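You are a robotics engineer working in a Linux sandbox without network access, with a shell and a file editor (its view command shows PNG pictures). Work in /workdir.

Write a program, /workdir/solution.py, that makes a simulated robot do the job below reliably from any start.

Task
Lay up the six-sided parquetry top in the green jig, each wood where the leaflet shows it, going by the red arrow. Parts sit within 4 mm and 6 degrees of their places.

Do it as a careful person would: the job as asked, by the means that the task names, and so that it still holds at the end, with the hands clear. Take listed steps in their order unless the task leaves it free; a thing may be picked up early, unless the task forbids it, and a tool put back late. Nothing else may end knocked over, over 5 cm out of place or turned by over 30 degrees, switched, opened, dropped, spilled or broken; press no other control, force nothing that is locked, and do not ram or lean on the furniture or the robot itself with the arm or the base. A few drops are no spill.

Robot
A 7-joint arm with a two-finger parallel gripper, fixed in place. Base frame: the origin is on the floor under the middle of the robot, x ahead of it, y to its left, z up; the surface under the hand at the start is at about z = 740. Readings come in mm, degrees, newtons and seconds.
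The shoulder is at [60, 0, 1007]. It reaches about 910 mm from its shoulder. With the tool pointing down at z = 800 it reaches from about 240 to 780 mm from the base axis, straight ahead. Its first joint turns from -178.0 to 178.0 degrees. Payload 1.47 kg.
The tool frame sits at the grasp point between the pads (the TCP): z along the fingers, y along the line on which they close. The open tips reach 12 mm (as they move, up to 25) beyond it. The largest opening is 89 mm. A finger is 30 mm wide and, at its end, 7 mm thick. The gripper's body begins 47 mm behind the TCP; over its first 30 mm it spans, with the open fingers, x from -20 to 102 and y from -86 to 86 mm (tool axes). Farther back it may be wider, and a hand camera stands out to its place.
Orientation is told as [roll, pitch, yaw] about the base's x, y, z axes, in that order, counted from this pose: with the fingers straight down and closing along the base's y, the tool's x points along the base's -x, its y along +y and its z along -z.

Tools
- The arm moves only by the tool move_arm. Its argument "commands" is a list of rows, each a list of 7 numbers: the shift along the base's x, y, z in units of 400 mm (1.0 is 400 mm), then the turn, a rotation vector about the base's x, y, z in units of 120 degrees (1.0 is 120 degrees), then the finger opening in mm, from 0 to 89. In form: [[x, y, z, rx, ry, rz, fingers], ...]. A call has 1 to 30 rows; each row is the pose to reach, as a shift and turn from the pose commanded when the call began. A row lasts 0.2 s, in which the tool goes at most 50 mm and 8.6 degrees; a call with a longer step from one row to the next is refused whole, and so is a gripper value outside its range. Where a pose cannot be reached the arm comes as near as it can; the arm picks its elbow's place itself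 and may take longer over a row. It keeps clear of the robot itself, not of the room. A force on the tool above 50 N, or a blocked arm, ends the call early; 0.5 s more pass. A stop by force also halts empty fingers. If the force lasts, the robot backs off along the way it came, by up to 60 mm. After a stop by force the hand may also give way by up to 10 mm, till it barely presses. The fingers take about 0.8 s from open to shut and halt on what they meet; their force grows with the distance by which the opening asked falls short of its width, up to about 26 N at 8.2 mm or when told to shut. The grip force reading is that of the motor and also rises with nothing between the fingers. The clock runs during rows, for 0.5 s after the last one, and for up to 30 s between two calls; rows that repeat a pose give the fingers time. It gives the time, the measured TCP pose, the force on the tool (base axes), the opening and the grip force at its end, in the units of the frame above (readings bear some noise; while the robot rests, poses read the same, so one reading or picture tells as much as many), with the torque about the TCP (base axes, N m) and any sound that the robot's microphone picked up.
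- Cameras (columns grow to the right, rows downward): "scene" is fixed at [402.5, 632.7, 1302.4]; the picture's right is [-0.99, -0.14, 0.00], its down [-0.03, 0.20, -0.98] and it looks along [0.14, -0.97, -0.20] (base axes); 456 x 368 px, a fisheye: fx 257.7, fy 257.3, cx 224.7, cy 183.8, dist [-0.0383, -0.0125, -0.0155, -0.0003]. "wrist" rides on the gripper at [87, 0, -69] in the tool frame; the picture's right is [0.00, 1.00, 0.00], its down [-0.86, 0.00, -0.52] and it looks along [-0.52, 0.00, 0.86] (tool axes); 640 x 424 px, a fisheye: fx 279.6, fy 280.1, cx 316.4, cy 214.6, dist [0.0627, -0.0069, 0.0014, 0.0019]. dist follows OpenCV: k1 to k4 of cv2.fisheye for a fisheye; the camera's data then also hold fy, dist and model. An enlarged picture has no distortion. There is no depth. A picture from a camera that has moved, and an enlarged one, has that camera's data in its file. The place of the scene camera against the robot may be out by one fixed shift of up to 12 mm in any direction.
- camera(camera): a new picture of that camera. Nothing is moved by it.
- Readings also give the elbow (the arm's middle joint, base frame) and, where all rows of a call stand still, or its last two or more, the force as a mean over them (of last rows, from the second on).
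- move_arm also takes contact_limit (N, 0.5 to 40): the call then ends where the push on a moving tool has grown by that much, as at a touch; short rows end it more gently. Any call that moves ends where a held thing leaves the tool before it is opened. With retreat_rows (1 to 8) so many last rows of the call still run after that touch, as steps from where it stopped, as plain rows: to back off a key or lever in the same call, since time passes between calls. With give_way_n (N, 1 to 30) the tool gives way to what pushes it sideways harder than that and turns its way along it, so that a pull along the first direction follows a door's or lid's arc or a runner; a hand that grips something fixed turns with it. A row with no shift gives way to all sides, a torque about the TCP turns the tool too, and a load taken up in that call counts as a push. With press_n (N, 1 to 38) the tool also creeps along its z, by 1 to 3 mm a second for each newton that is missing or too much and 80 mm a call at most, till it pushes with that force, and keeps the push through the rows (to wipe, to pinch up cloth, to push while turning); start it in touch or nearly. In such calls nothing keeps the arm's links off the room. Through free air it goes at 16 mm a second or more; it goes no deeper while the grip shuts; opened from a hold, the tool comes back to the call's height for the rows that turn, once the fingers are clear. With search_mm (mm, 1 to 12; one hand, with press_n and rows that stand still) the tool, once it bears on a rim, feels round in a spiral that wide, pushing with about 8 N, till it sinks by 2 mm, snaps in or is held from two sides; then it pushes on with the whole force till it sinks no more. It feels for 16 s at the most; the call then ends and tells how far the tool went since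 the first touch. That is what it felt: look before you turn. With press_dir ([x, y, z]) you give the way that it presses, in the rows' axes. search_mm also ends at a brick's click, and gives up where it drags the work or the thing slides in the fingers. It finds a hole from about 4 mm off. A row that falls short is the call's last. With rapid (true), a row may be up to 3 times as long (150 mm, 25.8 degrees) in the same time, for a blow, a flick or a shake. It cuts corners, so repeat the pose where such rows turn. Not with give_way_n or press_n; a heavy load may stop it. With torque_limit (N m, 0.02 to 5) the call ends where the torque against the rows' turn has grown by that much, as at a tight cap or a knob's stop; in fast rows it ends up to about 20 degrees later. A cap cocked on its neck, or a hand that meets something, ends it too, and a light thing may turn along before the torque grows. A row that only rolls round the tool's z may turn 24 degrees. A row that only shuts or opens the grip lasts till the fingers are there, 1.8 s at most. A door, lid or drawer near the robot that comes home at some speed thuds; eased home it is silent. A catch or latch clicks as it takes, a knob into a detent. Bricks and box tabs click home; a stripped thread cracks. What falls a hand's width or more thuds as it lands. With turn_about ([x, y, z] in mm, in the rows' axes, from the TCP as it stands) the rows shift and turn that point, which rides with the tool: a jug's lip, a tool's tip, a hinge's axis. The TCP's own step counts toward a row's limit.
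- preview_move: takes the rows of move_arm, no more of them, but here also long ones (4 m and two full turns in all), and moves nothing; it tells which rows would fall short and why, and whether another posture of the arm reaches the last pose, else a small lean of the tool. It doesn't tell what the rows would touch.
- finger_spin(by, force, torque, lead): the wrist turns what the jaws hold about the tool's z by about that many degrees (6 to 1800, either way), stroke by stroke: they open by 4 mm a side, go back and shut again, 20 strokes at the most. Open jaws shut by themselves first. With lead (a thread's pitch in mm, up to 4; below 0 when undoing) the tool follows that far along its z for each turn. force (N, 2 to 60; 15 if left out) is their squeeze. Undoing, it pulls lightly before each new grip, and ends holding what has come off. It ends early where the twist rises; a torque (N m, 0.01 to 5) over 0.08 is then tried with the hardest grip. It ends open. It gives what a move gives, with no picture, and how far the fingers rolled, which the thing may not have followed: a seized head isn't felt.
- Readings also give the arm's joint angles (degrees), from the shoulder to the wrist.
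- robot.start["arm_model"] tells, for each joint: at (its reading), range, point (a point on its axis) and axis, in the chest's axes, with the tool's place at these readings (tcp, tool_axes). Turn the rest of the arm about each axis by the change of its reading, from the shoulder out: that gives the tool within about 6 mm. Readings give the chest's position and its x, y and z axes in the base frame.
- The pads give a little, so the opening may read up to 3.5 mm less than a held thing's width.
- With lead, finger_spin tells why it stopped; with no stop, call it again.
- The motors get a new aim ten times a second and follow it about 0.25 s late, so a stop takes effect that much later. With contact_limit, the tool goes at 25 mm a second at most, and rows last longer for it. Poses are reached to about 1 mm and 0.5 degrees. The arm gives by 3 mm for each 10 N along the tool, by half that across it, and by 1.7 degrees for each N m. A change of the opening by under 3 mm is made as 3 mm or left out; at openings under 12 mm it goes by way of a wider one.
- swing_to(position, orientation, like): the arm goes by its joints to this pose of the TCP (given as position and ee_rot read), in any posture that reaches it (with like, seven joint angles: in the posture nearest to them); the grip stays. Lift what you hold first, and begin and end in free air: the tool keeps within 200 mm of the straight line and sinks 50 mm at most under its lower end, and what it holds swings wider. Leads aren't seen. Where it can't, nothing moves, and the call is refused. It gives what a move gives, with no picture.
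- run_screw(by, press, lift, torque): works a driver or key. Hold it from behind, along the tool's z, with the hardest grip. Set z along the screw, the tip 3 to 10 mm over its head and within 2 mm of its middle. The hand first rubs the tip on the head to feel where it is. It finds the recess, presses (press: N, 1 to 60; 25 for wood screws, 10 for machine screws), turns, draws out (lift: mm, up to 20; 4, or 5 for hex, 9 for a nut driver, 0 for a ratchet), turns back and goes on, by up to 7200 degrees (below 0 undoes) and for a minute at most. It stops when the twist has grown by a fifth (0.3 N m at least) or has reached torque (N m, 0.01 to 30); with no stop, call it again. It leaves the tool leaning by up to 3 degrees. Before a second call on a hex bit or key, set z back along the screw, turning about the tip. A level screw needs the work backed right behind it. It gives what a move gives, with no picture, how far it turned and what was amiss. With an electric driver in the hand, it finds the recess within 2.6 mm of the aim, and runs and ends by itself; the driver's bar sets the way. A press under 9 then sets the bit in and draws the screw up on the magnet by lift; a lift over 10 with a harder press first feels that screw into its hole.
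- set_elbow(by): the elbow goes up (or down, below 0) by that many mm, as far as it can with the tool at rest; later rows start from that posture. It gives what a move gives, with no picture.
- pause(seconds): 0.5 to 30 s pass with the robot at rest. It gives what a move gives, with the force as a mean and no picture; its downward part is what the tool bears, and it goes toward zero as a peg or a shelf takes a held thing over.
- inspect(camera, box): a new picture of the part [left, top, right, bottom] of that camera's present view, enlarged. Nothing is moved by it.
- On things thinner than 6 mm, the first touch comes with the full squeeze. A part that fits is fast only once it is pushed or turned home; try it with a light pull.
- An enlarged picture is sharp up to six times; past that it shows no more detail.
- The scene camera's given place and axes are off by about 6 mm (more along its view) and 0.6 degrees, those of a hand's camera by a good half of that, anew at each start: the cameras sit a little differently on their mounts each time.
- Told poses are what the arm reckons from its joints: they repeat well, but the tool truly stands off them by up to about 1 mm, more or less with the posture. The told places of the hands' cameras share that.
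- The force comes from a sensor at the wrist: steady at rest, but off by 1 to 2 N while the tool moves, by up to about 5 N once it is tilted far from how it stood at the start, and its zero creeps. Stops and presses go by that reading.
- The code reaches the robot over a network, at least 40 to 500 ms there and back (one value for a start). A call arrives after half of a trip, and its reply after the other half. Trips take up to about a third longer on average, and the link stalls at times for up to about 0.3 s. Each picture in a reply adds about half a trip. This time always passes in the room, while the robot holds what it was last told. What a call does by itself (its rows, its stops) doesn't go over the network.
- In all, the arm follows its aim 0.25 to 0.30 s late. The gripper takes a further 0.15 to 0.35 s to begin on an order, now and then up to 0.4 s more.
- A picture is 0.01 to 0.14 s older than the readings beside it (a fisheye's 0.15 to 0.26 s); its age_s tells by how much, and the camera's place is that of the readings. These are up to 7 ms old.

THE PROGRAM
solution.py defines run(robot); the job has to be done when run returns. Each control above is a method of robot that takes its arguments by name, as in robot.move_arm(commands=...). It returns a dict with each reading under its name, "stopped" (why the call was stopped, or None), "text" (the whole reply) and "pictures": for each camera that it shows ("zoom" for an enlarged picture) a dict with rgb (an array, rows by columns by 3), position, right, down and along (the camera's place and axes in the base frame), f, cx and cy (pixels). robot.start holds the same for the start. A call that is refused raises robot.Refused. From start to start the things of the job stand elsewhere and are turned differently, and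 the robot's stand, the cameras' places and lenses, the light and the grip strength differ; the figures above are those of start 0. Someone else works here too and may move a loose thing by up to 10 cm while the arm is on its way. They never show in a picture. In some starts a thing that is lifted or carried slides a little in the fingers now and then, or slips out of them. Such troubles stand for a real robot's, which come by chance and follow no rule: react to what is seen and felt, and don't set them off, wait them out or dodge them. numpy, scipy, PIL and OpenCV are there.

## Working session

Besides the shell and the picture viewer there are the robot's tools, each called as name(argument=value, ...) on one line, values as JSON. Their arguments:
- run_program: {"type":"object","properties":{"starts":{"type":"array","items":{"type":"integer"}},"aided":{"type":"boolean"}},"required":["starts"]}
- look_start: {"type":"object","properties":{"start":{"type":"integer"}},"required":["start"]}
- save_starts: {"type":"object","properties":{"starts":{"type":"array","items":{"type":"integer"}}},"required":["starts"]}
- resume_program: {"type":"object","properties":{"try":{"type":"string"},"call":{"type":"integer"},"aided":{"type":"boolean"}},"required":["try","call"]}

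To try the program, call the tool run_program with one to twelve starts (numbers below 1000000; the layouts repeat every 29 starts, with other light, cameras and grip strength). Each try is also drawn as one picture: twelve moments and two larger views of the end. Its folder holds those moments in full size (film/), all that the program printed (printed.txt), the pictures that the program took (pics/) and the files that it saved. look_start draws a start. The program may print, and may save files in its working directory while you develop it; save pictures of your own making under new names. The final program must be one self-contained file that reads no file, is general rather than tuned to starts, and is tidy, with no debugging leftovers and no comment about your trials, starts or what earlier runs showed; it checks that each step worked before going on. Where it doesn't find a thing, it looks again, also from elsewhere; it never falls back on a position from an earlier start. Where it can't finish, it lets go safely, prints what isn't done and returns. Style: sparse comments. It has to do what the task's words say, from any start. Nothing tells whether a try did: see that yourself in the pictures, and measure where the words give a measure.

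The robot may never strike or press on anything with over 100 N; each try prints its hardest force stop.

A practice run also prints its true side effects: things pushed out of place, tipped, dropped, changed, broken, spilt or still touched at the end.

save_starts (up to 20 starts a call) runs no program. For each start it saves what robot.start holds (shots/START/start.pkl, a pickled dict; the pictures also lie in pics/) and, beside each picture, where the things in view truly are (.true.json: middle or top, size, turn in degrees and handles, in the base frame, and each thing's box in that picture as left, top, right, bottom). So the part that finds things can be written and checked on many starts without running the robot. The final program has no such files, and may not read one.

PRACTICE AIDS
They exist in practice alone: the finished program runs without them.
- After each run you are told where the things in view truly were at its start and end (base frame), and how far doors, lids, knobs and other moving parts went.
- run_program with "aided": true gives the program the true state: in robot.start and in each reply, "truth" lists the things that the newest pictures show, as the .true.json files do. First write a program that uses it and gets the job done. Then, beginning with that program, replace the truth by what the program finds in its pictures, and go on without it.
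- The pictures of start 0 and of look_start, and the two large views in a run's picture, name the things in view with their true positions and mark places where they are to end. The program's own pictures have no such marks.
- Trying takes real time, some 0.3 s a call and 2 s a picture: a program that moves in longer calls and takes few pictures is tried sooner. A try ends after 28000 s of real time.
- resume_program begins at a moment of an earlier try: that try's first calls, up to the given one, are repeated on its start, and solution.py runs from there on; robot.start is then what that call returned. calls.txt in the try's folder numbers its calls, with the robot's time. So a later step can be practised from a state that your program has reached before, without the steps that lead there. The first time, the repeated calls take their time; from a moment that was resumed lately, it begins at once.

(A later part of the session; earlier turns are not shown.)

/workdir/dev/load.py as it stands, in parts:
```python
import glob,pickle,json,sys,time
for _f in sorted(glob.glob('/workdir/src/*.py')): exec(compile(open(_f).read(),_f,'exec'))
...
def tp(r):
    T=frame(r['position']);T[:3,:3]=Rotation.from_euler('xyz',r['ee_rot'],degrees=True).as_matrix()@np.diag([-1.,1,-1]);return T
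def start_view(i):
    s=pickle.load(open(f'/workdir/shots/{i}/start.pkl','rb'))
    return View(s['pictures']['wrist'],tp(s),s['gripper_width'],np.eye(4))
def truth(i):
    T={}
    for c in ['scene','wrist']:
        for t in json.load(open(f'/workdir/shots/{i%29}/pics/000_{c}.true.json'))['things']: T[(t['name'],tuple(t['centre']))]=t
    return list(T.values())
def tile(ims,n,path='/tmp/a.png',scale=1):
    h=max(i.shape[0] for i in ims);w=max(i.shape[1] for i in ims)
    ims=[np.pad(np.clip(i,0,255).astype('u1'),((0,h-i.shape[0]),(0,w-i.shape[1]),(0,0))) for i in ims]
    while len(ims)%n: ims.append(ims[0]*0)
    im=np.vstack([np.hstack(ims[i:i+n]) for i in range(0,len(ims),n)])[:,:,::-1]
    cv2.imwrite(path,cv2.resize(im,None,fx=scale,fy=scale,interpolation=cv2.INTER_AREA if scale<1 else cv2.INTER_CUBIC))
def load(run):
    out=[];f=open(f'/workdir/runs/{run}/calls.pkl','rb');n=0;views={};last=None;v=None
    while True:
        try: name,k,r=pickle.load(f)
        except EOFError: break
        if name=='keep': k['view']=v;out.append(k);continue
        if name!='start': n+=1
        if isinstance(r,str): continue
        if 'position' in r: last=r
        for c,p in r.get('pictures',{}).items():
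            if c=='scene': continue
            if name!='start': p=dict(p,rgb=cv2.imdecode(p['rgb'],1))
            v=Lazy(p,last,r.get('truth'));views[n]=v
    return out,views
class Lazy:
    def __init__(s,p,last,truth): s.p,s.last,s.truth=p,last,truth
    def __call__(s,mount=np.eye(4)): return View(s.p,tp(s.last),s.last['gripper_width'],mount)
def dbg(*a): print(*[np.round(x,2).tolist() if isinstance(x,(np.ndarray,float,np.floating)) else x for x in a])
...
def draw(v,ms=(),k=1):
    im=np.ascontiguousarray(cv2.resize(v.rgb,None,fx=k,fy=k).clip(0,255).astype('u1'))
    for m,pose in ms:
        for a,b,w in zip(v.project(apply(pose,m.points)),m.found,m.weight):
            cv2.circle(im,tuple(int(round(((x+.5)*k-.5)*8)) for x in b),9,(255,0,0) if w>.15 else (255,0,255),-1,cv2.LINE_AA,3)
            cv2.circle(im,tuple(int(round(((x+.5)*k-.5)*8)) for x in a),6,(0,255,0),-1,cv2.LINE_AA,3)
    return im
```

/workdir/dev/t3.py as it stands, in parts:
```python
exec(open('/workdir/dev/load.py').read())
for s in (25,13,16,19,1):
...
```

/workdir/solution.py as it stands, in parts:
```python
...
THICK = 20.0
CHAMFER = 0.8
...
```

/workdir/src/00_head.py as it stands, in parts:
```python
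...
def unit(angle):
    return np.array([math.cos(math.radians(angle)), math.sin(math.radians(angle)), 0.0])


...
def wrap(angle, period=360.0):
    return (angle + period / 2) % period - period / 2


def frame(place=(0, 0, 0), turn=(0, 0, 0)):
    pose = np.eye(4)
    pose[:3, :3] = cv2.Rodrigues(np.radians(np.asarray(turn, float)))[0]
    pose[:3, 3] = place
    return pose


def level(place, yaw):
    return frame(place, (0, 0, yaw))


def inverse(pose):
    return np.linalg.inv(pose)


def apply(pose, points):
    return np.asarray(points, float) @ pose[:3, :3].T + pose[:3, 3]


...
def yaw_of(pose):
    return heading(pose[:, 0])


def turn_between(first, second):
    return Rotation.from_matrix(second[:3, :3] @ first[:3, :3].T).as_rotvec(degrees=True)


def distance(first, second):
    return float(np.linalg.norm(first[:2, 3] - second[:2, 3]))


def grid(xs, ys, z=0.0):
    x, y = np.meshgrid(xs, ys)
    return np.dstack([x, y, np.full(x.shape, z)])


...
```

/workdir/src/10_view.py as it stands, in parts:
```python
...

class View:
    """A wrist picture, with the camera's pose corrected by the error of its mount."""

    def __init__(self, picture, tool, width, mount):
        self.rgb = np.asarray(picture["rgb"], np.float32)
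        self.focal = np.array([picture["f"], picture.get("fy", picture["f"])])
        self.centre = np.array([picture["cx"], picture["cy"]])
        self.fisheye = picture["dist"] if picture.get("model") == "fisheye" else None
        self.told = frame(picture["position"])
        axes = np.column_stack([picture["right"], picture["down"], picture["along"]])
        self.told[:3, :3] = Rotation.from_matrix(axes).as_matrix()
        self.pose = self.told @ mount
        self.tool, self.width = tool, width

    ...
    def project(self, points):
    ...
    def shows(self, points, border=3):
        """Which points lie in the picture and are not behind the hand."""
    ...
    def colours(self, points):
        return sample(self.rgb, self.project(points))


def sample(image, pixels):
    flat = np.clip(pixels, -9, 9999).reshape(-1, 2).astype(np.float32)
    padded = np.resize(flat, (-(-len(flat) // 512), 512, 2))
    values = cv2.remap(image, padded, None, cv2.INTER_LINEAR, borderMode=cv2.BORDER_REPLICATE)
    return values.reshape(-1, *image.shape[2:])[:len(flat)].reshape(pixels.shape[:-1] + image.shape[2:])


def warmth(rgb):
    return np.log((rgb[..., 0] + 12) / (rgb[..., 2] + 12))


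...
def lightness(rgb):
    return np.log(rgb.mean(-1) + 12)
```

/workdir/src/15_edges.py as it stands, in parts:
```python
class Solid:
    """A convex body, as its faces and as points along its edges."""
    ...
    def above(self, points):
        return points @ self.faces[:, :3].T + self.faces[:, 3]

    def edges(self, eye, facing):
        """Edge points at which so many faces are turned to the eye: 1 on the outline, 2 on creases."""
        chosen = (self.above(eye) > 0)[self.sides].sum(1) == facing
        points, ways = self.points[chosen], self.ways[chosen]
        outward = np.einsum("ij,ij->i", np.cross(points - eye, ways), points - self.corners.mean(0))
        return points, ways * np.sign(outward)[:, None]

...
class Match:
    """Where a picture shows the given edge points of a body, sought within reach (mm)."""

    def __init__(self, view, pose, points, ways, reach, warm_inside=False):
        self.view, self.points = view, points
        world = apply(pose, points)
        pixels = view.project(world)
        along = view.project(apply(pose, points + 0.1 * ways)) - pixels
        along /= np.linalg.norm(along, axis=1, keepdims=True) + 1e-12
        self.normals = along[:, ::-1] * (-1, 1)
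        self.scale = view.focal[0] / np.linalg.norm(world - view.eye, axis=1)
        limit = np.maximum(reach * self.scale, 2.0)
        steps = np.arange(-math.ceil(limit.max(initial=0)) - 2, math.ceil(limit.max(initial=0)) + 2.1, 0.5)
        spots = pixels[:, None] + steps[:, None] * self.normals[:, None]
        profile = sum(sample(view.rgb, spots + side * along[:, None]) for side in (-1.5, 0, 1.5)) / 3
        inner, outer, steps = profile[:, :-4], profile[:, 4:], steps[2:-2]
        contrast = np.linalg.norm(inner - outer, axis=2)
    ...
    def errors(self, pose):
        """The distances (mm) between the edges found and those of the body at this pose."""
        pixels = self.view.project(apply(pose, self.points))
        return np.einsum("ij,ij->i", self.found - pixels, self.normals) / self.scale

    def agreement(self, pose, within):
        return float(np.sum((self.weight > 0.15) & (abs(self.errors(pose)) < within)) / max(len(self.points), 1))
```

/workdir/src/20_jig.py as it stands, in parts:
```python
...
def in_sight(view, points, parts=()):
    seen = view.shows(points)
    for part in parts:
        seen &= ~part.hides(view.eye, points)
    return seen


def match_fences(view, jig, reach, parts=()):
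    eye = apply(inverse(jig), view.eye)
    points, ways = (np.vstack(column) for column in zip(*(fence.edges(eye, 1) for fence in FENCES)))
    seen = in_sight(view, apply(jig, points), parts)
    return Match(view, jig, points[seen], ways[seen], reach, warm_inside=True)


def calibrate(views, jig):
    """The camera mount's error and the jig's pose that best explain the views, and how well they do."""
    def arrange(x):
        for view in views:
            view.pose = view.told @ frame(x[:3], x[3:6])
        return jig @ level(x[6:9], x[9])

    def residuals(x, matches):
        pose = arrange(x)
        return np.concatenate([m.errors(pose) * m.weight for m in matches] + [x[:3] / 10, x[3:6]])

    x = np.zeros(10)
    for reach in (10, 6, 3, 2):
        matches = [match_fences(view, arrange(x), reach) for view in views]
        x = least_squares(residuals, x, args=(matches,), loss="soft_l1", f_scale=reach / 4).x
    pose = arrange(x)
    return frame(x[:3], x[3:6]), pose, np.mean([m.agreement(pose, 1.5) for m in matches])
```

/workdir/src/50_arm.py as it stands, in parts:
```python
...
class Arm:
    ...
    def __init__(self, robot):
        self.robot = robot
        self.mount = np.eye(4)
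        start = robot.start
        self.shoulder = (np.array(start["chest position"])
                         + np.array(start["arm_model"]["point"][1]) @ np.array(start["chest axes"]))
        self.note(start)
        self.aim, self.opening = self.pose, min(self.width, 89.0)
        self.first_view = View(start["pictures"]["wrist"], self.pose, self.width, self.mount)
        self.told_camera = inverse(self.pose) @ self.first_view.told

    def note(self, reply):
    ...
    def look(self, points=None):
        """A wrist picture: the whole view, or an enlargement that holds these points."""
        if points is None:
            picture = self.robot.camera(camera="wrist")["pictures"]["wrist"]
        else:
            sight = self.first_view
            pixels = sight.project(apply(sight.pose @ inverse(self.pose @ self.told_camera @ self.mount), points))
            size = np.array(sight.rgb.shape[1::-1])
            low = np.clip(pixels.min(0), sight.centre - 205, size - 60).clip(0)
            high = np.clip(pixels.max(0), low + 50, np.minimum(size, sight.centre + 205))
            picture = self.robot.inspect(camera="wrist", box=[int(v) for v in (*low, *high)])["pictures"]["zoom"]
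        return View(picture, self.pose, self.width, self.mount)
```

```bash
cd /workdir; python3 - <<'EOF'
import re
s=open('src/20_jig.py').read()
a=s.index('    x = np.zeros(10)\n'); b=s.index('    pose = arrange(x)\n    return frame')
s=s[:a]+'''    x, matches = np.zeros(10), []
    for view in views:
        for reach in (14, 10, 6, 3):
            latest = matches + [match_fences(view, arrange(x), reach)]
            x = least_squares(residuals, x, args=(latest,), loss="soft_l1", f_scale=reach / 2).x
        matches = latest
    matches = [match_fences(view, arrange(x), 2) for view in views]
    x = least_squares(residuals, x, args=(matches,), loss="soft_l1", f_scale=0.6).x
'''+s[b:]
s=s.replace('np.mean([m.agreement(pose, 1.5) for m in matches])','min(m.agreement(pose, 1.5) for m in matches)')
open('src/20_jig.py','w').write(s)
s=open('src/10_view.py').read()
s=s.replace('''        self.told = frame(picture["position"])
        axes = np.column_stack([picture["right"], picture["down"], picture["along"]])
        self.told[:3, :3] = Rotation.from_matrix(axes).as_matrix()
''','''        # The told axes are finer than the tool's; the place is tied to the TCP, as the fingers are.
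        self.told = camera_pose(picture)
        self.told[:3, 3] = tool[:3, 3] - self.told[:3, :3] @ inverse(on_tool)[:3, 3]
''').replace('def __init__(self, picture, tool, width, mount)','def __init__(self, picture, tool, width, on_tool, mount)')
s=s.replace('class View:','''def camera_pose(picture):
    pose = frame(picture["position"])
    axes = np.column_stack([picture["right"], picture["down"], picture["along"]])
    pose[:3, :3] = Rotation.from_matrix(axes).as_matrix()
    return pose


class View:''')
open('src/10_view.py','w').write(s)
s=open('src/50_arm.py').read()
s=s.replace('''        self.first_view = View(start["pictures"]["wrist"], self.pose, self.width, self.mount)
        self.told_camera = inverse(self.pose) @ self.first_view.told
''','''        self.told_camera = inverse(self.pose) @ camera_pose(start["pictures"]["wrist"])
        self.first_view = self.view(start["pictures"]["wrist"])

    def view(self, picture):
        return View(picture, self.pose, self.width, self.told_camera, self.mount)
''').replace('return View(picture, self.pose, self.width, self.mount)','return self.view(picture)')
open('src/50_arm.py','w').write(s)
s=open('dev/load.py').read()
s=s.replace("s['gripper_width'],np.eye(4))","s['gripper_width'],inverse(tp(s))@camera_pose(s['pictures']['wrist']),np.eye(4))")
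s=s.replace("            v=Lazy(p,last,r.get('truth'));","            else: T0=inverse(tp(r))@camera_pose(p)\n            v=Lazy(p,last,r.get('truth'));v.T0=T0;").replace("s.last['gripper_width'],mount)","s.last['gripper_width'],s.T0,mount)")
open('dev/load.py','w').write(s)
EOF
cat >> src/15_edges.py <<'EOF'
def adjust(matcher, anchor, slack, reaches, start=None):
    """The pose near anchor that fits the matcher's edges; slack is how freely each of its six ways may change."""
    def pose(x):
        return anchor @ frame(x[:3], x[3:])

    x, stiffness = np.zeros(6), 1 / np.asarray(slack, float) ** 2
    if start is not None:
        change = inverse(anchor) @ start
        x = np.concatenate([change[:3, 3], turn_between(np.eye(4), change)])
    for reach in reaches:
        match = matcher(pose(x), reach)
        errors = match.errors(pose(x))
        slope = np.column_stack([match.errors(pose(x + 0.01 * way)) - errors for way in np.eye(6)]) / 0.01
        step = np.zeros(6)
        for width in (reach, reach / 2, reach / 3, reach / 3):
            weight = match.weight / (1 + ((errors + slope @ step) / width) ** 2) ** 2
            step = np.linalg.solve(slope.T @ (weight[:, None] * slope) + np.diag(stiffness),
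                                   -slope.T @ (weight * errors) - stiffness * x)
        x = x + step
    return pose(x), match


EOF
cat > src/30_parts.py <<'EOF'
# ---------------------------------------------------------------- the parts

FLAT = (50, 50, 0.01, 0.01, 0.01, 50)


class Shape:
    """A chamfered prism about its middle; grips are the headings of its parallel sides."""

    def __init__(self, outline, across, grips, symmetry):
        self.outline, self.across, self.grips, self.symmetry = np.array(outline, float), across, grips, symmetry
        high = THICK / 2
        self.solid = Solid(np.vstack([self.ring(0, CHAMFER - high), self.ring(0, high - CHAMFER),
                                      self.ring(-CHAMFER, -high), self.ring(-CHAMFER, high)]))
        self.sharp = Solid(np.vstack([self.ring(-CHAMFER / 2, side * (high - CHAMFER / 2)) for side in (-1, 1)]))
        self.rim = self.sharp.points[self.sharp.points[:, 2] > high - CHAMFER]
        face = grid(np.arange(-60, 60, 3), np.arange(-30, 30, 3), high).reshape(-1, 3)
        self.face = face[self.outside(face) < -3]

    @property
    def normals(self):
        ways = np.roll(self.outline, -1, 0) - self.outline
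        return ways[:, ::-1] * (1, -1) / np.linalg.norm(ways, axis=1, keepdims=True)

    def ring(self, grow, z):
        after, before = self.normals, np.roll(self.normals, 1, 0)
        corners = self.outline + grow * (after + before) / (1 + (after * before).sum(1, keepdims=True))
        return np.column_stack([corners, np.full(len(corners), z)])

    def outside(self, points):
        """How far the points lie outside the outline, seen from above."""
        offsets = points[..., None, :2] - self.outline
        ways = np.roll(self.outline, -1, 0) - self.outline
        share = np.clip((offsets * ways).sum(-1) / (ways ** 2).sum(-1), 0, 1)
        depth = (offsets * self.normals).sum(-1).max(-1)
        return np.where(depth > 0, np.linalg.norm(offsets - share[..., None] * ways, axis=-1).min(-1), depth)


LOZENGE = Shape([(38.3, 0), (0, 22.1), (-38.3, 0), (0, -22.1)], 38.3, (30, 150, 210, 330), 180)
STRIP = Shape([(57.3, -10.9), (44.7, 10.9), (-44.7, 10.9), (-57.3, -10.9)], 21.8, (0, 180), 360)


class Part:
    def __init__(self, kind, pose, merit=0.0):
        self.kind, self.pose, self.merit = kind, pose, merit
        self.shape = STRIP if kind == "strip" else LOZENGE

    def hides(self, eye, points):
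        own = inverse(self.pose)
        return self.shape.solid.hides(apply(own, eye), apply(own, points))

    def outside(self, points):
        return self.shape.outside(apply(inverse(self.pose), points))

    def surround(self, margin):
        return apply(self.pose, np.vstack([self.shape.ring(0, 0) + margin * unit(a) for a in range(0, 360, 45)]))


def part_matcher(view, shape, others=()):
    def matcher(pose, reach):
        eye = apply(inverse(pose), view.eye)
        outline, creases = shape.solid.edges(eye, 1), shape.sharp.edges(eye, 2)
        points, ways = (np.vstack(pair) for pair in zip(outline, creases))
        on_outline = np.arange(len(points)) < len(outline[0])
        seen = in_sight(view, apply(pose, points), others) & (on_outline | (reach < 3))
        return Match(view, pose, points[seen], ways[seen], reach, warm_inside=on_outline[seen])
    return matcher


def fit_merit(view, shape, pose, others=()):
    """From 0 to 1: how well the picture bears out the whole outline of a part at this pose."""
    points, ways = shape.solid.edges(apply(inverse(pose), view.eye), 1)
    seen = in_sight(view, apply(pose, points), others)
    if seen.mean() < 0.75:
        return 0.0
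    match = Match(view, pose, points[seen], ways[seen], 2.5, warm_inside=True)
    good = (match.weight > 0.5) & (abs(match.errors(pose)) < 0.7 + 0.7 / match.scale)
    along = match.points[:, 0] / shape.outline[0, 0]
    ends = [good[end].mean() if end.any() else 0.5 for end in (along > 0.72, along < -0.72)]
    return float(0.7 * good.mean() + 0.3 * min(ends))


def tone(view, shape, pose):
    """Warmth, redness and lightness of a part's face against what lies round it."""
    face, around = apply(pose, shape.face), apply(pose, [72 * unit(a) for a in range(0, 360, 6)])
    face, around = (np.median(view.colours(points[view.shows(points)]), axis=0) for points in (face, around))
    return np.array([measure(face) - measure(around) for measure in (warmth, redness, lightness)])


def likely_places(view, points, allowed):
    """Spots of a level grid (3 mm cells) where a patch of wood has about the size of a part."""
    rgb, seen = view.colours(points), view.shows(points)
    wood = warmth(rgb) + 0.25 * np.maximum(lightness(rgb), np.median(lightness(rgb)[seen]))
    wood[~seen] = np.median(wood[seen])
    ground = cv2.medianBlur(np.clip(100 * wood, 0, 255).astype(np.uint8), 51) / 100
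    wood = np.clip((wood - ground - 0.05) / 0.2, 0, 1).astype(np.float32)
    window = grid(*[np.arange(-27, 28) * 3.0] * 2)
    found = []
    for shape in (LOZENGE, STRIP):
        scores = []
        for yaw in range(0, 180, 10):
            outside = shape.outside(apply(level((0, 0, 0), -yaw), window))
            inner, outer = outside < 0, (outside > 7) & (outside < 17)
            scores.append(cv2.filter2D(wood, -1, inner / inner.sum() - outer / outer.sum()))
        best = cv2.GaussianBlur(np.max(scores, axis=0), (0, 0), 1.0)
        peaks = (best > 0.3) & (best >= cv2.dilate(best, np.ones((9, 9)))) & allowed & seen
        found += [(best[row, column], shape, points[row, column], 10 * np.argmax(scores, axis=0)[row, column])
                  for row, column in np.argwhere(peaks)]
    return sorted(found, key=lambda entry: -entry[0])


def find_parts(view, middle, radius, floor_z, allowed):
    """The parts that lie flat at floor_z within radius of middle."""
    span = np.arange(-radius - 80, radius + 80, 3.0)
    points = grid(middle[0] + span, middle[1] + span, floor_z + THICK / 2)
    near = np.linalg.norm(points[..., :2] - middle[:2], axis=-1) < radius
    parts = []
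    for _, shape, place, yaw in likely_places(view, points, near & allowed(points)):
        if any(part.merit > 0.9 and part.outside(place) < 0 for part in parts):
            continue
        for turn in ((0, 180) if shape is STRIP else (0, 30, -30, 60, -60, 90)):
            pose, _ = adjust(part_matcher(view, shape), level(place, yaw + turn), FLAT, (10, 7, 4, 2))
            merit = fit_merit(view, shape, pose)
            if merit > 0.5:
                parts.append(Part("strip" if shape is STRIP else wood_of(view, pose), pose, merit))
            if merit > 0.95 and shape is LOZENGE:
                break
    return distinct(parts)


def wood_of(view, pose):
    warm, red, light = tone(view, LOZENGE, pose)
    if red < 0.17 and light > 0:
        return "maple"
    return "cherry" if warm + 0.5 * light > 0.6 else "walnut"


def distinct(parts):
    kept = []
    for part in sorted(parts, key=lambda part: -part.merit):
        face = apply(part.pose, part.shape.face)
        if all(np.mean(other.outside(face) < 0) < 0.1 for other in kept):
            kept.append(part)
    return kept


EOF
cat > dev/t4.py <<'EOF'
exec(open('/workdir/dev/load.py').read())
C={};st={}
for s in (25,13,16,19,1):
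    K,_=load(f'007_start{s}')
    V=[k['view']() for k in K if k['tag']=='cal']
    M,J,q=calibrate(V,K[0]['J']);print(s,M[:3,3],J[:3,3],round(yaw_of(J),2),q);C[s]=(M,J)
    T=truth(s);seen={}
    def allowed(P):
        P=apply(inverse(J),P);x,y=P[...,0],abs(P[...,1])
        return (x>-240)&(x<470)&(y<640)&~((abs(x)<140)&(y<125))&~((x>265)&(y<210))
    for k in K:
      if k['tag']=='survey':
        v=k['view'](M);t=time.time();ps=find_parts(v,v.eye,380,740.7,allowed)
        for p in ps:
            d=[np.linalg.norm(p.pose[:2,3]-t['centre'][:2]) for t in T];i=np.argmin(d)
            if d[i]<15:
                ya=wrap(yaw_of(p.pose)-T[i]['yaw'],p.shape.symmetry);seen[i]=seen.get(i,0)+1
                st.setdefault(T[i]['name'],[]).append([*tone(v,p.shape,p.pose),p.merit,d[i],abs(ya)])
                if p.kind not in T[i]['name'] or p.merit<.85: print('  odd',p.kind,T[i]['name'],round(p.merit,2),round(d[i],1),round(ya),round(distance(v.pose,p.pose)))
            elif p.kind!='walnut' or p.merit<.85: print('  extra',p.kind,round(p.merit,2),apply(inverse(J),p.pose[:3,3]).round())
    print([seen.get(i,0) for i in range(16)],time.time()-t)
for k,v in st.items(): print(k,np.min(v,0),np.median(v,0),np.max(v,0))
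pickle.dump(C,open('/workdir/dev/cal007.pkl','wb'))
EOF
python3 dev/t4.py
```

```text
25 [-2.46  2.58  1.9 ] [474.85  50.19 748.88] 0.05 0.9863945578231292
  odd maple maple lozenge 0.82 0.1 0 348
  extra maple 0.57 [ 289. -260.    2.]
  extra strip 0.51 [-222. -538.    2.]
  extra maple 0.53 [ 294. -265.    2.]
  odd cherry cherry lozenge 0.82 0.4 0 260
  extra cherry 0.71 [ 322. -232.    2.]
  extra maple 0.6 [ 286. -269.    2.]
  odd strip mitred border strip 0.63 13.0 180 146
  extra walnut 0.84 [  4. 387.   2.]
  odd maple maple lozenge 0.68 1.1 0 120
  extra strip 0.55 [167. 648.   2.]
  odd maple maple lozenge 0.73 1.2 1 111
  extra strip 0.62 [-222.  499.    2.]
[1, 3, 0, 3, 4, 3, 3, 3, 0, 2, 2, 0, 1, 3, 0, 0] 0.6406092643737793Traceback (most recent call last):
  File "/workdir/dev/t4.py", line 6, in <module>
    M,J,q=calibrate(V,K[0]['J']);print(s,M[:3,3],J[:3,3],round(yaw_of(J),2),q);C[s]=(M,J)
          ~~~~~~~~~^^^^^^^^^^^^^
  File "/workdir/src/20_jig.py", line 79, in calibrate
    latest = matches + [match_fences(view, arrange(x), reach)]
                        ~~~~~~~~~~~~^^^^^^^^^^^^^^^^^^^^^^^^^
  File "/workdir/src/20_jig.py", line 62, in match_fences
    return Match(view, jig, points[seen], ways[seen], reach, warm_inside=True)
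  File "/workdir/src/15_edges.py", line 50, in __init__
    profile = sum(sample(view.rgb, spots + side * along[:, None]) for side in (-1.5, 0, 1.5)) / 3
              ~~~^^^^^^^^^^^^^^^^^^^^^^^^^^^^^^^^^^^^^^^^^^^^^^^^^^^^^^^^^^^^^^^^^^^^^^^^^^^^
  File "/workdir/src/15_edges.py", line 50, in <genexpr>
    profile = sum(sample(view.rgb, spots + side * along[:, None]) for side in (-1.5, 0, 1.5)) / 3
                  ~~~~~~^^^^^^^^^^^^^^^^^^^^^^^^^^^^^^^^^^^^^^^^^
  File "/workdir/src/10_view.py", line 62, in sample
    values = cv2.remap(image, padded, None, cv2.INTER_LINEAR, borderMode=cv2.BORDER_REPLICATE)
cv2.error: OpenCV(4.12.0) /io/opencv/modules/imgproc/src/imgwarp.cpp:1703: error: (-215:Assertion failed) !_map1.empty() in function 'remap'
```

```bash
cd /workdir; python3 - <<'EOF'
s=open('src/15_edges.py').read()
s=s[:s.index('def adjust(')]+'''def improve(errors_at, weights, x, slack, reach):
    """One robust least-squares step on x, which is drawn toward zero the more, the smaller its slack."""
    errors, stiffness = errors_at(x), 1 / np.asarray(slack, float) ** 2
    slope = np.column_stack([errors_at(x + 0.01 * way) - errors for way in np.eye(len(x))]) / 0.01
    step = np.zeros(len(x))
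    for width in (2 * reach, reach, reach / 2, reach / 3):
        weight = weights / (1 + ((errors + slope @ step) / width) ** 2) ** 2
        step = np.linalg.solve(slope.T @ (weight[:, None] * slope) + np.diag(stiffness),
                               -slope.T @ (weight * errors) - stiffness * x)
    return x + step


def adjust(matcher, anchor, slack, reaches, start=(0, 0, 0, 0, 0, 0)):
    """The pose near anchor that fits the edges which matcher(pose, reach) finds."""
    def pose(x):
        return anchor @ frame(x[:3], x[3:])

    x = np.array(start, float)
    for reach in reaches:
        match = matcher(pose(x), reach)
        x = improve(lambda trial: match.errors(pose(trial)), match.weight, x, slack, reach)
    return pose(x), match


'''
open('src/15_edges.py','w').write(s)
s=open('src/20_jig.py').read()
s=s[:s.index('    def residuals(x, matches)')]+'''    def errors(x):
        pose = arrange(x)
        return np.concatenate([match.errors(pose) for match in matches])

    x, slack = np.zeros(10), [1, 1, 1, 0.1, 0.1, 0.1, 50, 50, 5, 50]
    for count in range(1, len(views) + 1):
        for reach in (14, 14, 8, 4) + (3, 2) * (count == len(views)):
            matches = [match_fences(view, arrange(x), reach) for view in views[:count]]
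            x = improve(errors, np.concatenate([match.weight for match in matches]), x, slack, 1.5 * reach)
    pose = arrange(x)
    return frame(x[:3], x[3:6]), pose, min(match.agreement(pose, 1.5) for match in matches)


'''
open('src/20_jig.py','w').write(s)
s=open('src/10_view.py').read()
s=s.replace("(-(-len(flat) // 512), 512, 2)","(len(flat) // 512 + 1, 512, 2)")
open('src/10_view.py','w').write(s)
EOF
sed -i '/^from scipy.optimize/d' src/00_head.py; sed -i 's/^import glob,pickle/from scipy.optimize import least_squares\nimport glob,pickle/' dev/load.py
sed -i "s/elif p.kind!='walnut' or p.merit<.85:/elif (p.kind!='walnut' or p.merit<.85) and p.merit>.65:/" dev/t4.py; time python3 dev/t4.py
```

```text
25 [-2.45  2.7   1.9 ] [474.85  50.19 748.89] 0.06 0.9863945578231292
  odd maple maple lozenge 0.82 0.1 0 348
  odd cherry cherry lozenge 0.81 0.3 0 260
  extra cherry 0.69 [ 322. -232.    2.]
  odd strip mitred border strip 0.63 13.0 180 146
  odd maple maple lozenge 0.71 1.0 0 120
  odd maple maple lozenge 0.69 0.8 -2 110
[1, 3, 0, 3, 4, 3, 3, 3, 0, 2, 2, 0, 1, 3, 0, 0] 0.7711498737335205
13 [ 0.59 -1.38 -5.15] [300.97 441.83 749.  ] 44.93 0.973305954825462
  odd strip mitred border strip 0.78 0.5 0 188
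  odd strip mitred border strip 0.83 0.4 1 344
  odd strip mitred border strip 0.61 0.9 0 74
  odd strip mitred border strip 0.73 1.2 0 294
  extra strip 0.66 [ 92. 648.   2.]
[0, 4, 4, 3, 2, 3, 3, 3, 0, 3, 3, 0, 0, 3, 0, 0] 0.6531765460968018
16 [1.93 1.57 2.91] [475.32 100.24 748.78] 0.04 0.9835390946502057
  odd strip mitred border strip 0.68 1.0 0 121
  odd strip mitred border strip 0.82 0.8 1 108
  odd strip mitred border strip 0.78 0.2 -1 253
  odd strip mitred border strip 0.78 1.7 0 197
  odd strip mitred border strip 0.84 1.4 0 112
  odd strip mitred border strip 0.57 2.1 1 121
  extra maple 0.82 [254. 142.   2.]
  odd maple maple lozenge 0.77 0.8 1 58
[3, 3, 3, 2, 3, 3, 1, 0, 2, 2, 0, 0, 0, 2, 0, 0] 0.761152982711792
19 [-2.51 -0.91 -3.48] [574.57 100.02 748.71] -0.15 0.9898580121703854
  extra strip 0.79 [  98. -646.    2.]
  extra strip 0.76 [ 200. -646.    2.]
  odd cherry cherry lozenge 0.77 1.6 0 188
  odd strip mitred border strip 0.73 1.9 0 147
  odd maple maple lozenge 0.84 2.1 -3 133
  extra strip 0.72 [168. 649.   2.]
[4, 3, 3, 0, 3, 3, 2, 4, 0, 2, 2, 1, 0, 0, 3, 4] 0.7594127655029297
1 [4.97 5.28 4.87] [474.5   50.07 748.78] -0.05 0.9863945578231292
  extra strip 0.74 [ 121. -646.    2.]
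  extra strip 0.74 [ 211. -646.    2.]
  odd strip mitred border strip 0.83 1.4 0 135
  odd strip mitred border strip 0.73 0.8 0 81
  odd maple maple lozenge 0.84 1.2 1 112
  odd maple maple lozenge 0.82 0.7 0 43
  extra strip 0.72 [137. 648.   2.]
[4, 3, 2, 3, 4, 3, 2, 3, 2, 3, 3, 0, 2, 0, 0, 2] 0.8361039161682129
mitred border strip [0.45 0.18 0.09 0.57 0.07 0.01] [0.56 0.22 0.2  0.94 1.03 0.33] [  0.64   0.26   0.37   1.    12.96 179.84]
cherry lozenge [ 0.76  0.43 -0.23  0.77  0.01  0.01] [ 0.96  0.52 -0.18  1.    0.85  0.24] [ 1.03  0.57 -0.08  1.    2.9   0.62]
maple lozenge [0.12 0.05 0.27 0.69 0.05 0.  ] [0.2  0.08 0.42 0.96 1.01 0.32] [0.27 0.1  0.65 1.   3.89 3.05]
walnut lozenge [ 0.45  0.28 -0.53  0.9   0.21  0.03] [ 0.53  0.31 -0.48  1.    0.97  0.22] [ 0.56  0.34 -0.33  1.    1.96  0.44]
real	0m29.291s
user	0m28.988s
sys	0m0.444s
```

```bash
cd /workdir; cat > dev/t5.py <<'EOF'
exec(open('/workdir/dev/load.py').read())
C=pickle.load(open('/workdir/dev/cal007.pkl','rb'));ims=[]
for s in (25,13,16,19,1):
    K,_=load(f'007_start{s}');M,J=C[s]
    for k in K:
      if k['tag']=='survey':
        v=k['view'](M)
        for t in truth(s):
            sh=STRIP if 'strip' in t['name'] else LOZENGE;P=level(np.add(t['centre'],(0,0,.5)),t['yaw'])
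            if distance(P,v.pose)>300: continue
            P,_=adjust(part_matcher(v,sh),P,FLAT,(4,2));me=fit_merit(v,sh,P)
            if 0<me<.8:
                pts,w=sh.solid.edges(apply(inverse(P),v.eye),1);ok=v.shows(apply(P,pts));m=Match(v,P,pts[ok],w[ok],2.5,True)
                im=np.pad(draw(v,[(m,P)],3),((200,200),(200,200),(0,0)));c=(v.project(P[:3,3])*3).astype(int)+200
                ims.append(im[c[1]-160:c[1]+160,c[0]-160:c[0]+160])
tile(ims[:15],5)
EOF
python3 dev/t5.py
```

```text
(no output)
```

View /tmp/a.png

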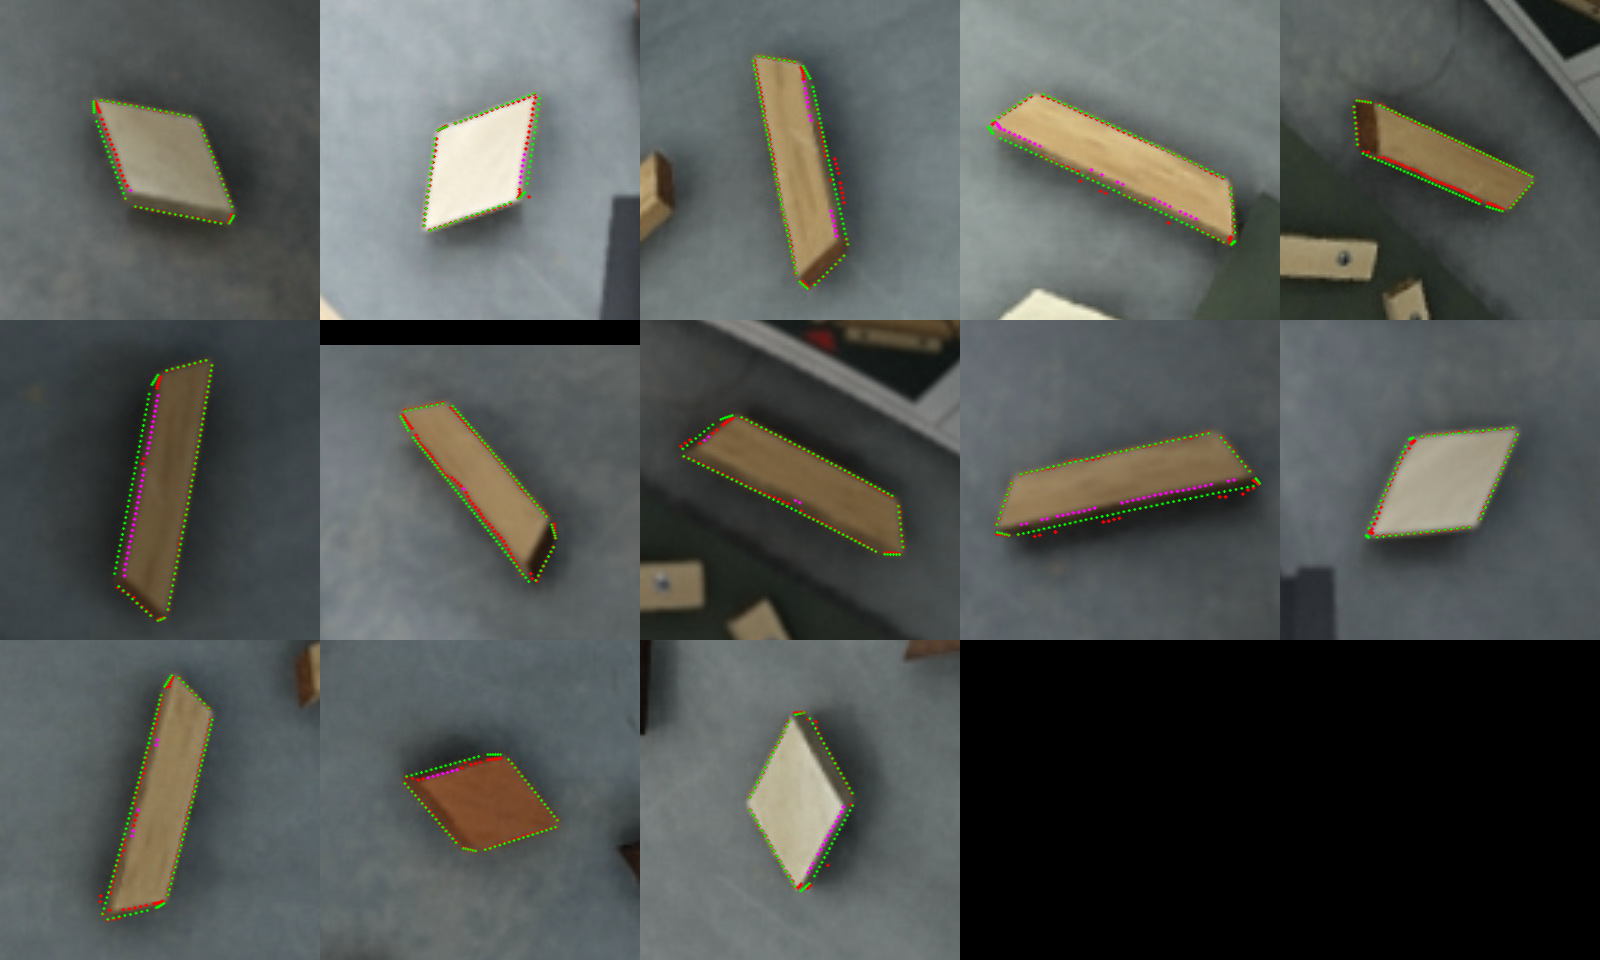

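```bash
cd /workdir; python3 - <<'EOF'
s=open('src/15_edges.py').read()
s=s.replace('''    """Where a picture shows the given edge points of a body, sought within reach (mm)."""

    def __init__(self, view, pose, points, ways, reach, warm_inside=False):
        self.view, self.points = view, points
''','''    """Where a picture shows the given edge points of a body, sought within reach (mm).

    A point's twin lies on a parallel edge that may be found in its stead.
    """

    def __init__(self, view, pose, points, ways, reach, warm_inside=False, twins=None):
        self.view, self.points, self.twins = view, points, twins
''')
s=s.replace('''        pixels = self.view.project(apply(pose, self.points))
        return np.einsum("ij,ij->i", self.found - pixels, self.normals) / self.scale
''','''        def offsets(points):
            return ((self.found - self.view.project(apply(pose, points))) * self.normals).sum(1) / self.scale

        own = offsets(self.points)
        other = own if self.twins is None else offsets(self.twins)
        return np.where(abs(other) < abs(own), other, own)
''')
open('src/15_edges.py','w').write(s)
s=open('src/30_parts.py').read()
a=s.index('def part_matcher');b=s.index('def tone')
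s=s[:a]+'''def part_matcher(view, shape, others=()):
    def matcher(pose, reach):
        eye = apply(inverse(pose), view.eye)
        outline, creases = shape.solid.edges(eye, 1), shape.sharp.edges(eye, 2)
        points, ways = (np.vstack(pair) for pair in zip(outline, creases))
        on_outline = np.arange(len(points)) < len(outline[0])
        # A side's lower edge is often lost in its shadow, and its upper edge may be lit like the face.
        paired = (abs(ways[:, 2]) < 0.5) & (~on_outline | (points[:, 2] * eye[2] < 0))
        twins = np.where(paired[:, None], points * (1, 1, -1), points)
        seen = in_sight(view, apply(pose, points), others)
        match = Match(view, pose, points[seen], ways[seen], reach, on_outline[seen], twins[seen])
        match.share_seen = seen.mean()
        return match
    return matcher


def fit_merit(view, shape, pose, others=(), least_seen=0.75):
    """From 0 to 1: how well the picture bears out every side of a part at this pose."""
    match = part_matcher(view, shape, others)(pose, 2.5)
    if match.share_seen < least_seen:
        return 0.0
    good = (match.weight > 0.5) & (abs(match.errors(pose)) < 0.7 + 0.7 / match.scale)
    side = ((match.points[:, None, :2] - shape.outline) * shape.normals).sum(-1).argmax(1)
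    upper, lower = match.points[:, 2] > 0.4 * THICK, match.points[:, 2] < -0.4 * THICK
    shares = [[good[(side == k) & rim].mean() for rim in (upper, lower) if ((side == k) & rim).sum() > 3]
              for k in range(len(shape.outline))]
    shares = [max(pair) for pair in shares if pair]
    return float(np.mean(shares) + min(shares)) / 2 - 0.1 * (4 - len(shares)) if shares else 0.0


'''+s[b:]
s=s.replace("        self.rim = self.sharp.points[self.sharp.points[:, 2] > high - CHAMFER]\n","")
s=s.replace('''    if red < 0.17 and light > 0:
        return "maple"
    return "cherry" if warm + 0.5 * light > 0.6 else "walnut"''','''    if red < 0.19 and light > -0.1:
        return "maple"
    return "cherry" if warm + light > 0.42 else "walnut"''')
open('src/30_parts.py','w').write(s)
EOF
sed -i 's/M,J,q=calibrate(V,K\[0\]\[.J.\]);print.*/M,J=C[s]/; s/^C={};/C=pickle.load(open("dev\/cal007.pkl","rb"));/' dev/t4.py; python3 dev/t4.py
cat > dev/t6.py <<'EOF'
exec(open('/workdir/dev/load.py').read())
from scipy.optimize import minimize
C=pickle.load(open('/workdir/dev/cal007.pkl','rb'));ims=[]
def plane(J,x,us,vs):
    G=grid(us,vs);a=np.radians(x[1])
    return apply(J,np.dstack([x[0]+G[...,1]*np.sin(a),-G[...,0],-8.8+G[...,1]*np.cos(a)]))
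for s in (25,13,16,19,1):
    K,_=load(f'007_start{s}');M,J=C[s]
    V=[k['view'](M) for k in K if k['tag'] in('leaf','survey')]
    def f(x,b):
        P=plane(J,x,np.arange(-190,190,2),np.arange(20,150,2));c=0
        A=cv2.GaussianBlur(lightness(V[0].colours(P)),(0,0),b);a=V[0].shows(P)
        for v in V[2:6]:
            ok=a&v.shows(P)
            if ok.sum()>500: c-=np.corrcoef(A[ok],cv2.GaussianBlur(lightness(v.colours(P)),(0,0),b)[ok])[0,1]
        return c
    x=[265,25]
    for b in(4,1): r=minimize(f,x,args=(b,),method='Nelder-Mead',options=dict(xatol=.05));x=r.x
    print(s,x,r.fun)
    if s in(25,19):
        im=[k['view'](M) for k in K if k['tag']=='leaf'][0].colours(plane(J,x,np.arange(-240,240,.5),np.arange(350,-20,-.5))).copy();im[::100,::4]=(255,0,0);im[::4,80::100]=(255,0,0);ims.append(im)
tile(ims,2)
EOF
python3 dev/t6.py
```

```text
  extra walnut 0.69 [ 333. -230.    2.]
[1, 3, 0, 3, 4, 3, 3, 3, 0, 2, 2, 0, 1, 3, 0, 0] 0.7084155082702637
[0, 4, 4, 3, 2, 3, 3, 3, 0, 4, 4, 0, 0, 3, 0, 0] 0.7911074161529541
[2, 3, 3, 2, 3, 3, 1, 0, 2, 2, 1, 0, 0, 2, 0, 0] 0.9073524475097656
[4, 3, 3, 0, 3, 3, 2, 4, 0, 2, 2, 1, 0, 0, 3, 4] 0.77435302734375
  extra strip 0.66 [ 218. -646.    2.]
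[3, 3, 2, 3, 4, 3, 2, 3, 2, 3, 3, 0, 2, 0, 0, 2] 0.7142317295074463
cherry lozenge [ 0.76  0.44 -0.23  0.9   0.02  0.01] [ 0.95  0.52 -0.18  1.    0.84  0.27] [ 1.03  0.57 -0.08  1.    2.9   0.88]
maple lozenge [0.11 0.05 0.27 0.96 0.05 0.01] [0.2  0.08 0.42 1.   0.94 0.35] [0.27 0.1  0.84 1.   2.78 0.91]
mitred border strip [0.46 0.18 0.09 0.9  0.07 0.02] [0.56 0.22 0.2  1.   1.04 0.34] [0.64 0.26 0.37 1.   2.08 1.9 ]
walnut lozenge [ 0.45  0.28 -0.53  0.91  0.35  0.12] [ 0.53  0.31 -0.47  1.    0.99  0.33] [ 0.56  0.34 -0.33  1.    1.96  0.44]
25 [260.81  29.38] -3.869568192054927
13 [259.1   29.77] -3.794606830398046
16 [233.6   28.72] -2.937668841995521
19 [261.34  29.68] -3.7690531314822016
1 [260.08  29.71] -3.7893830499197847
```

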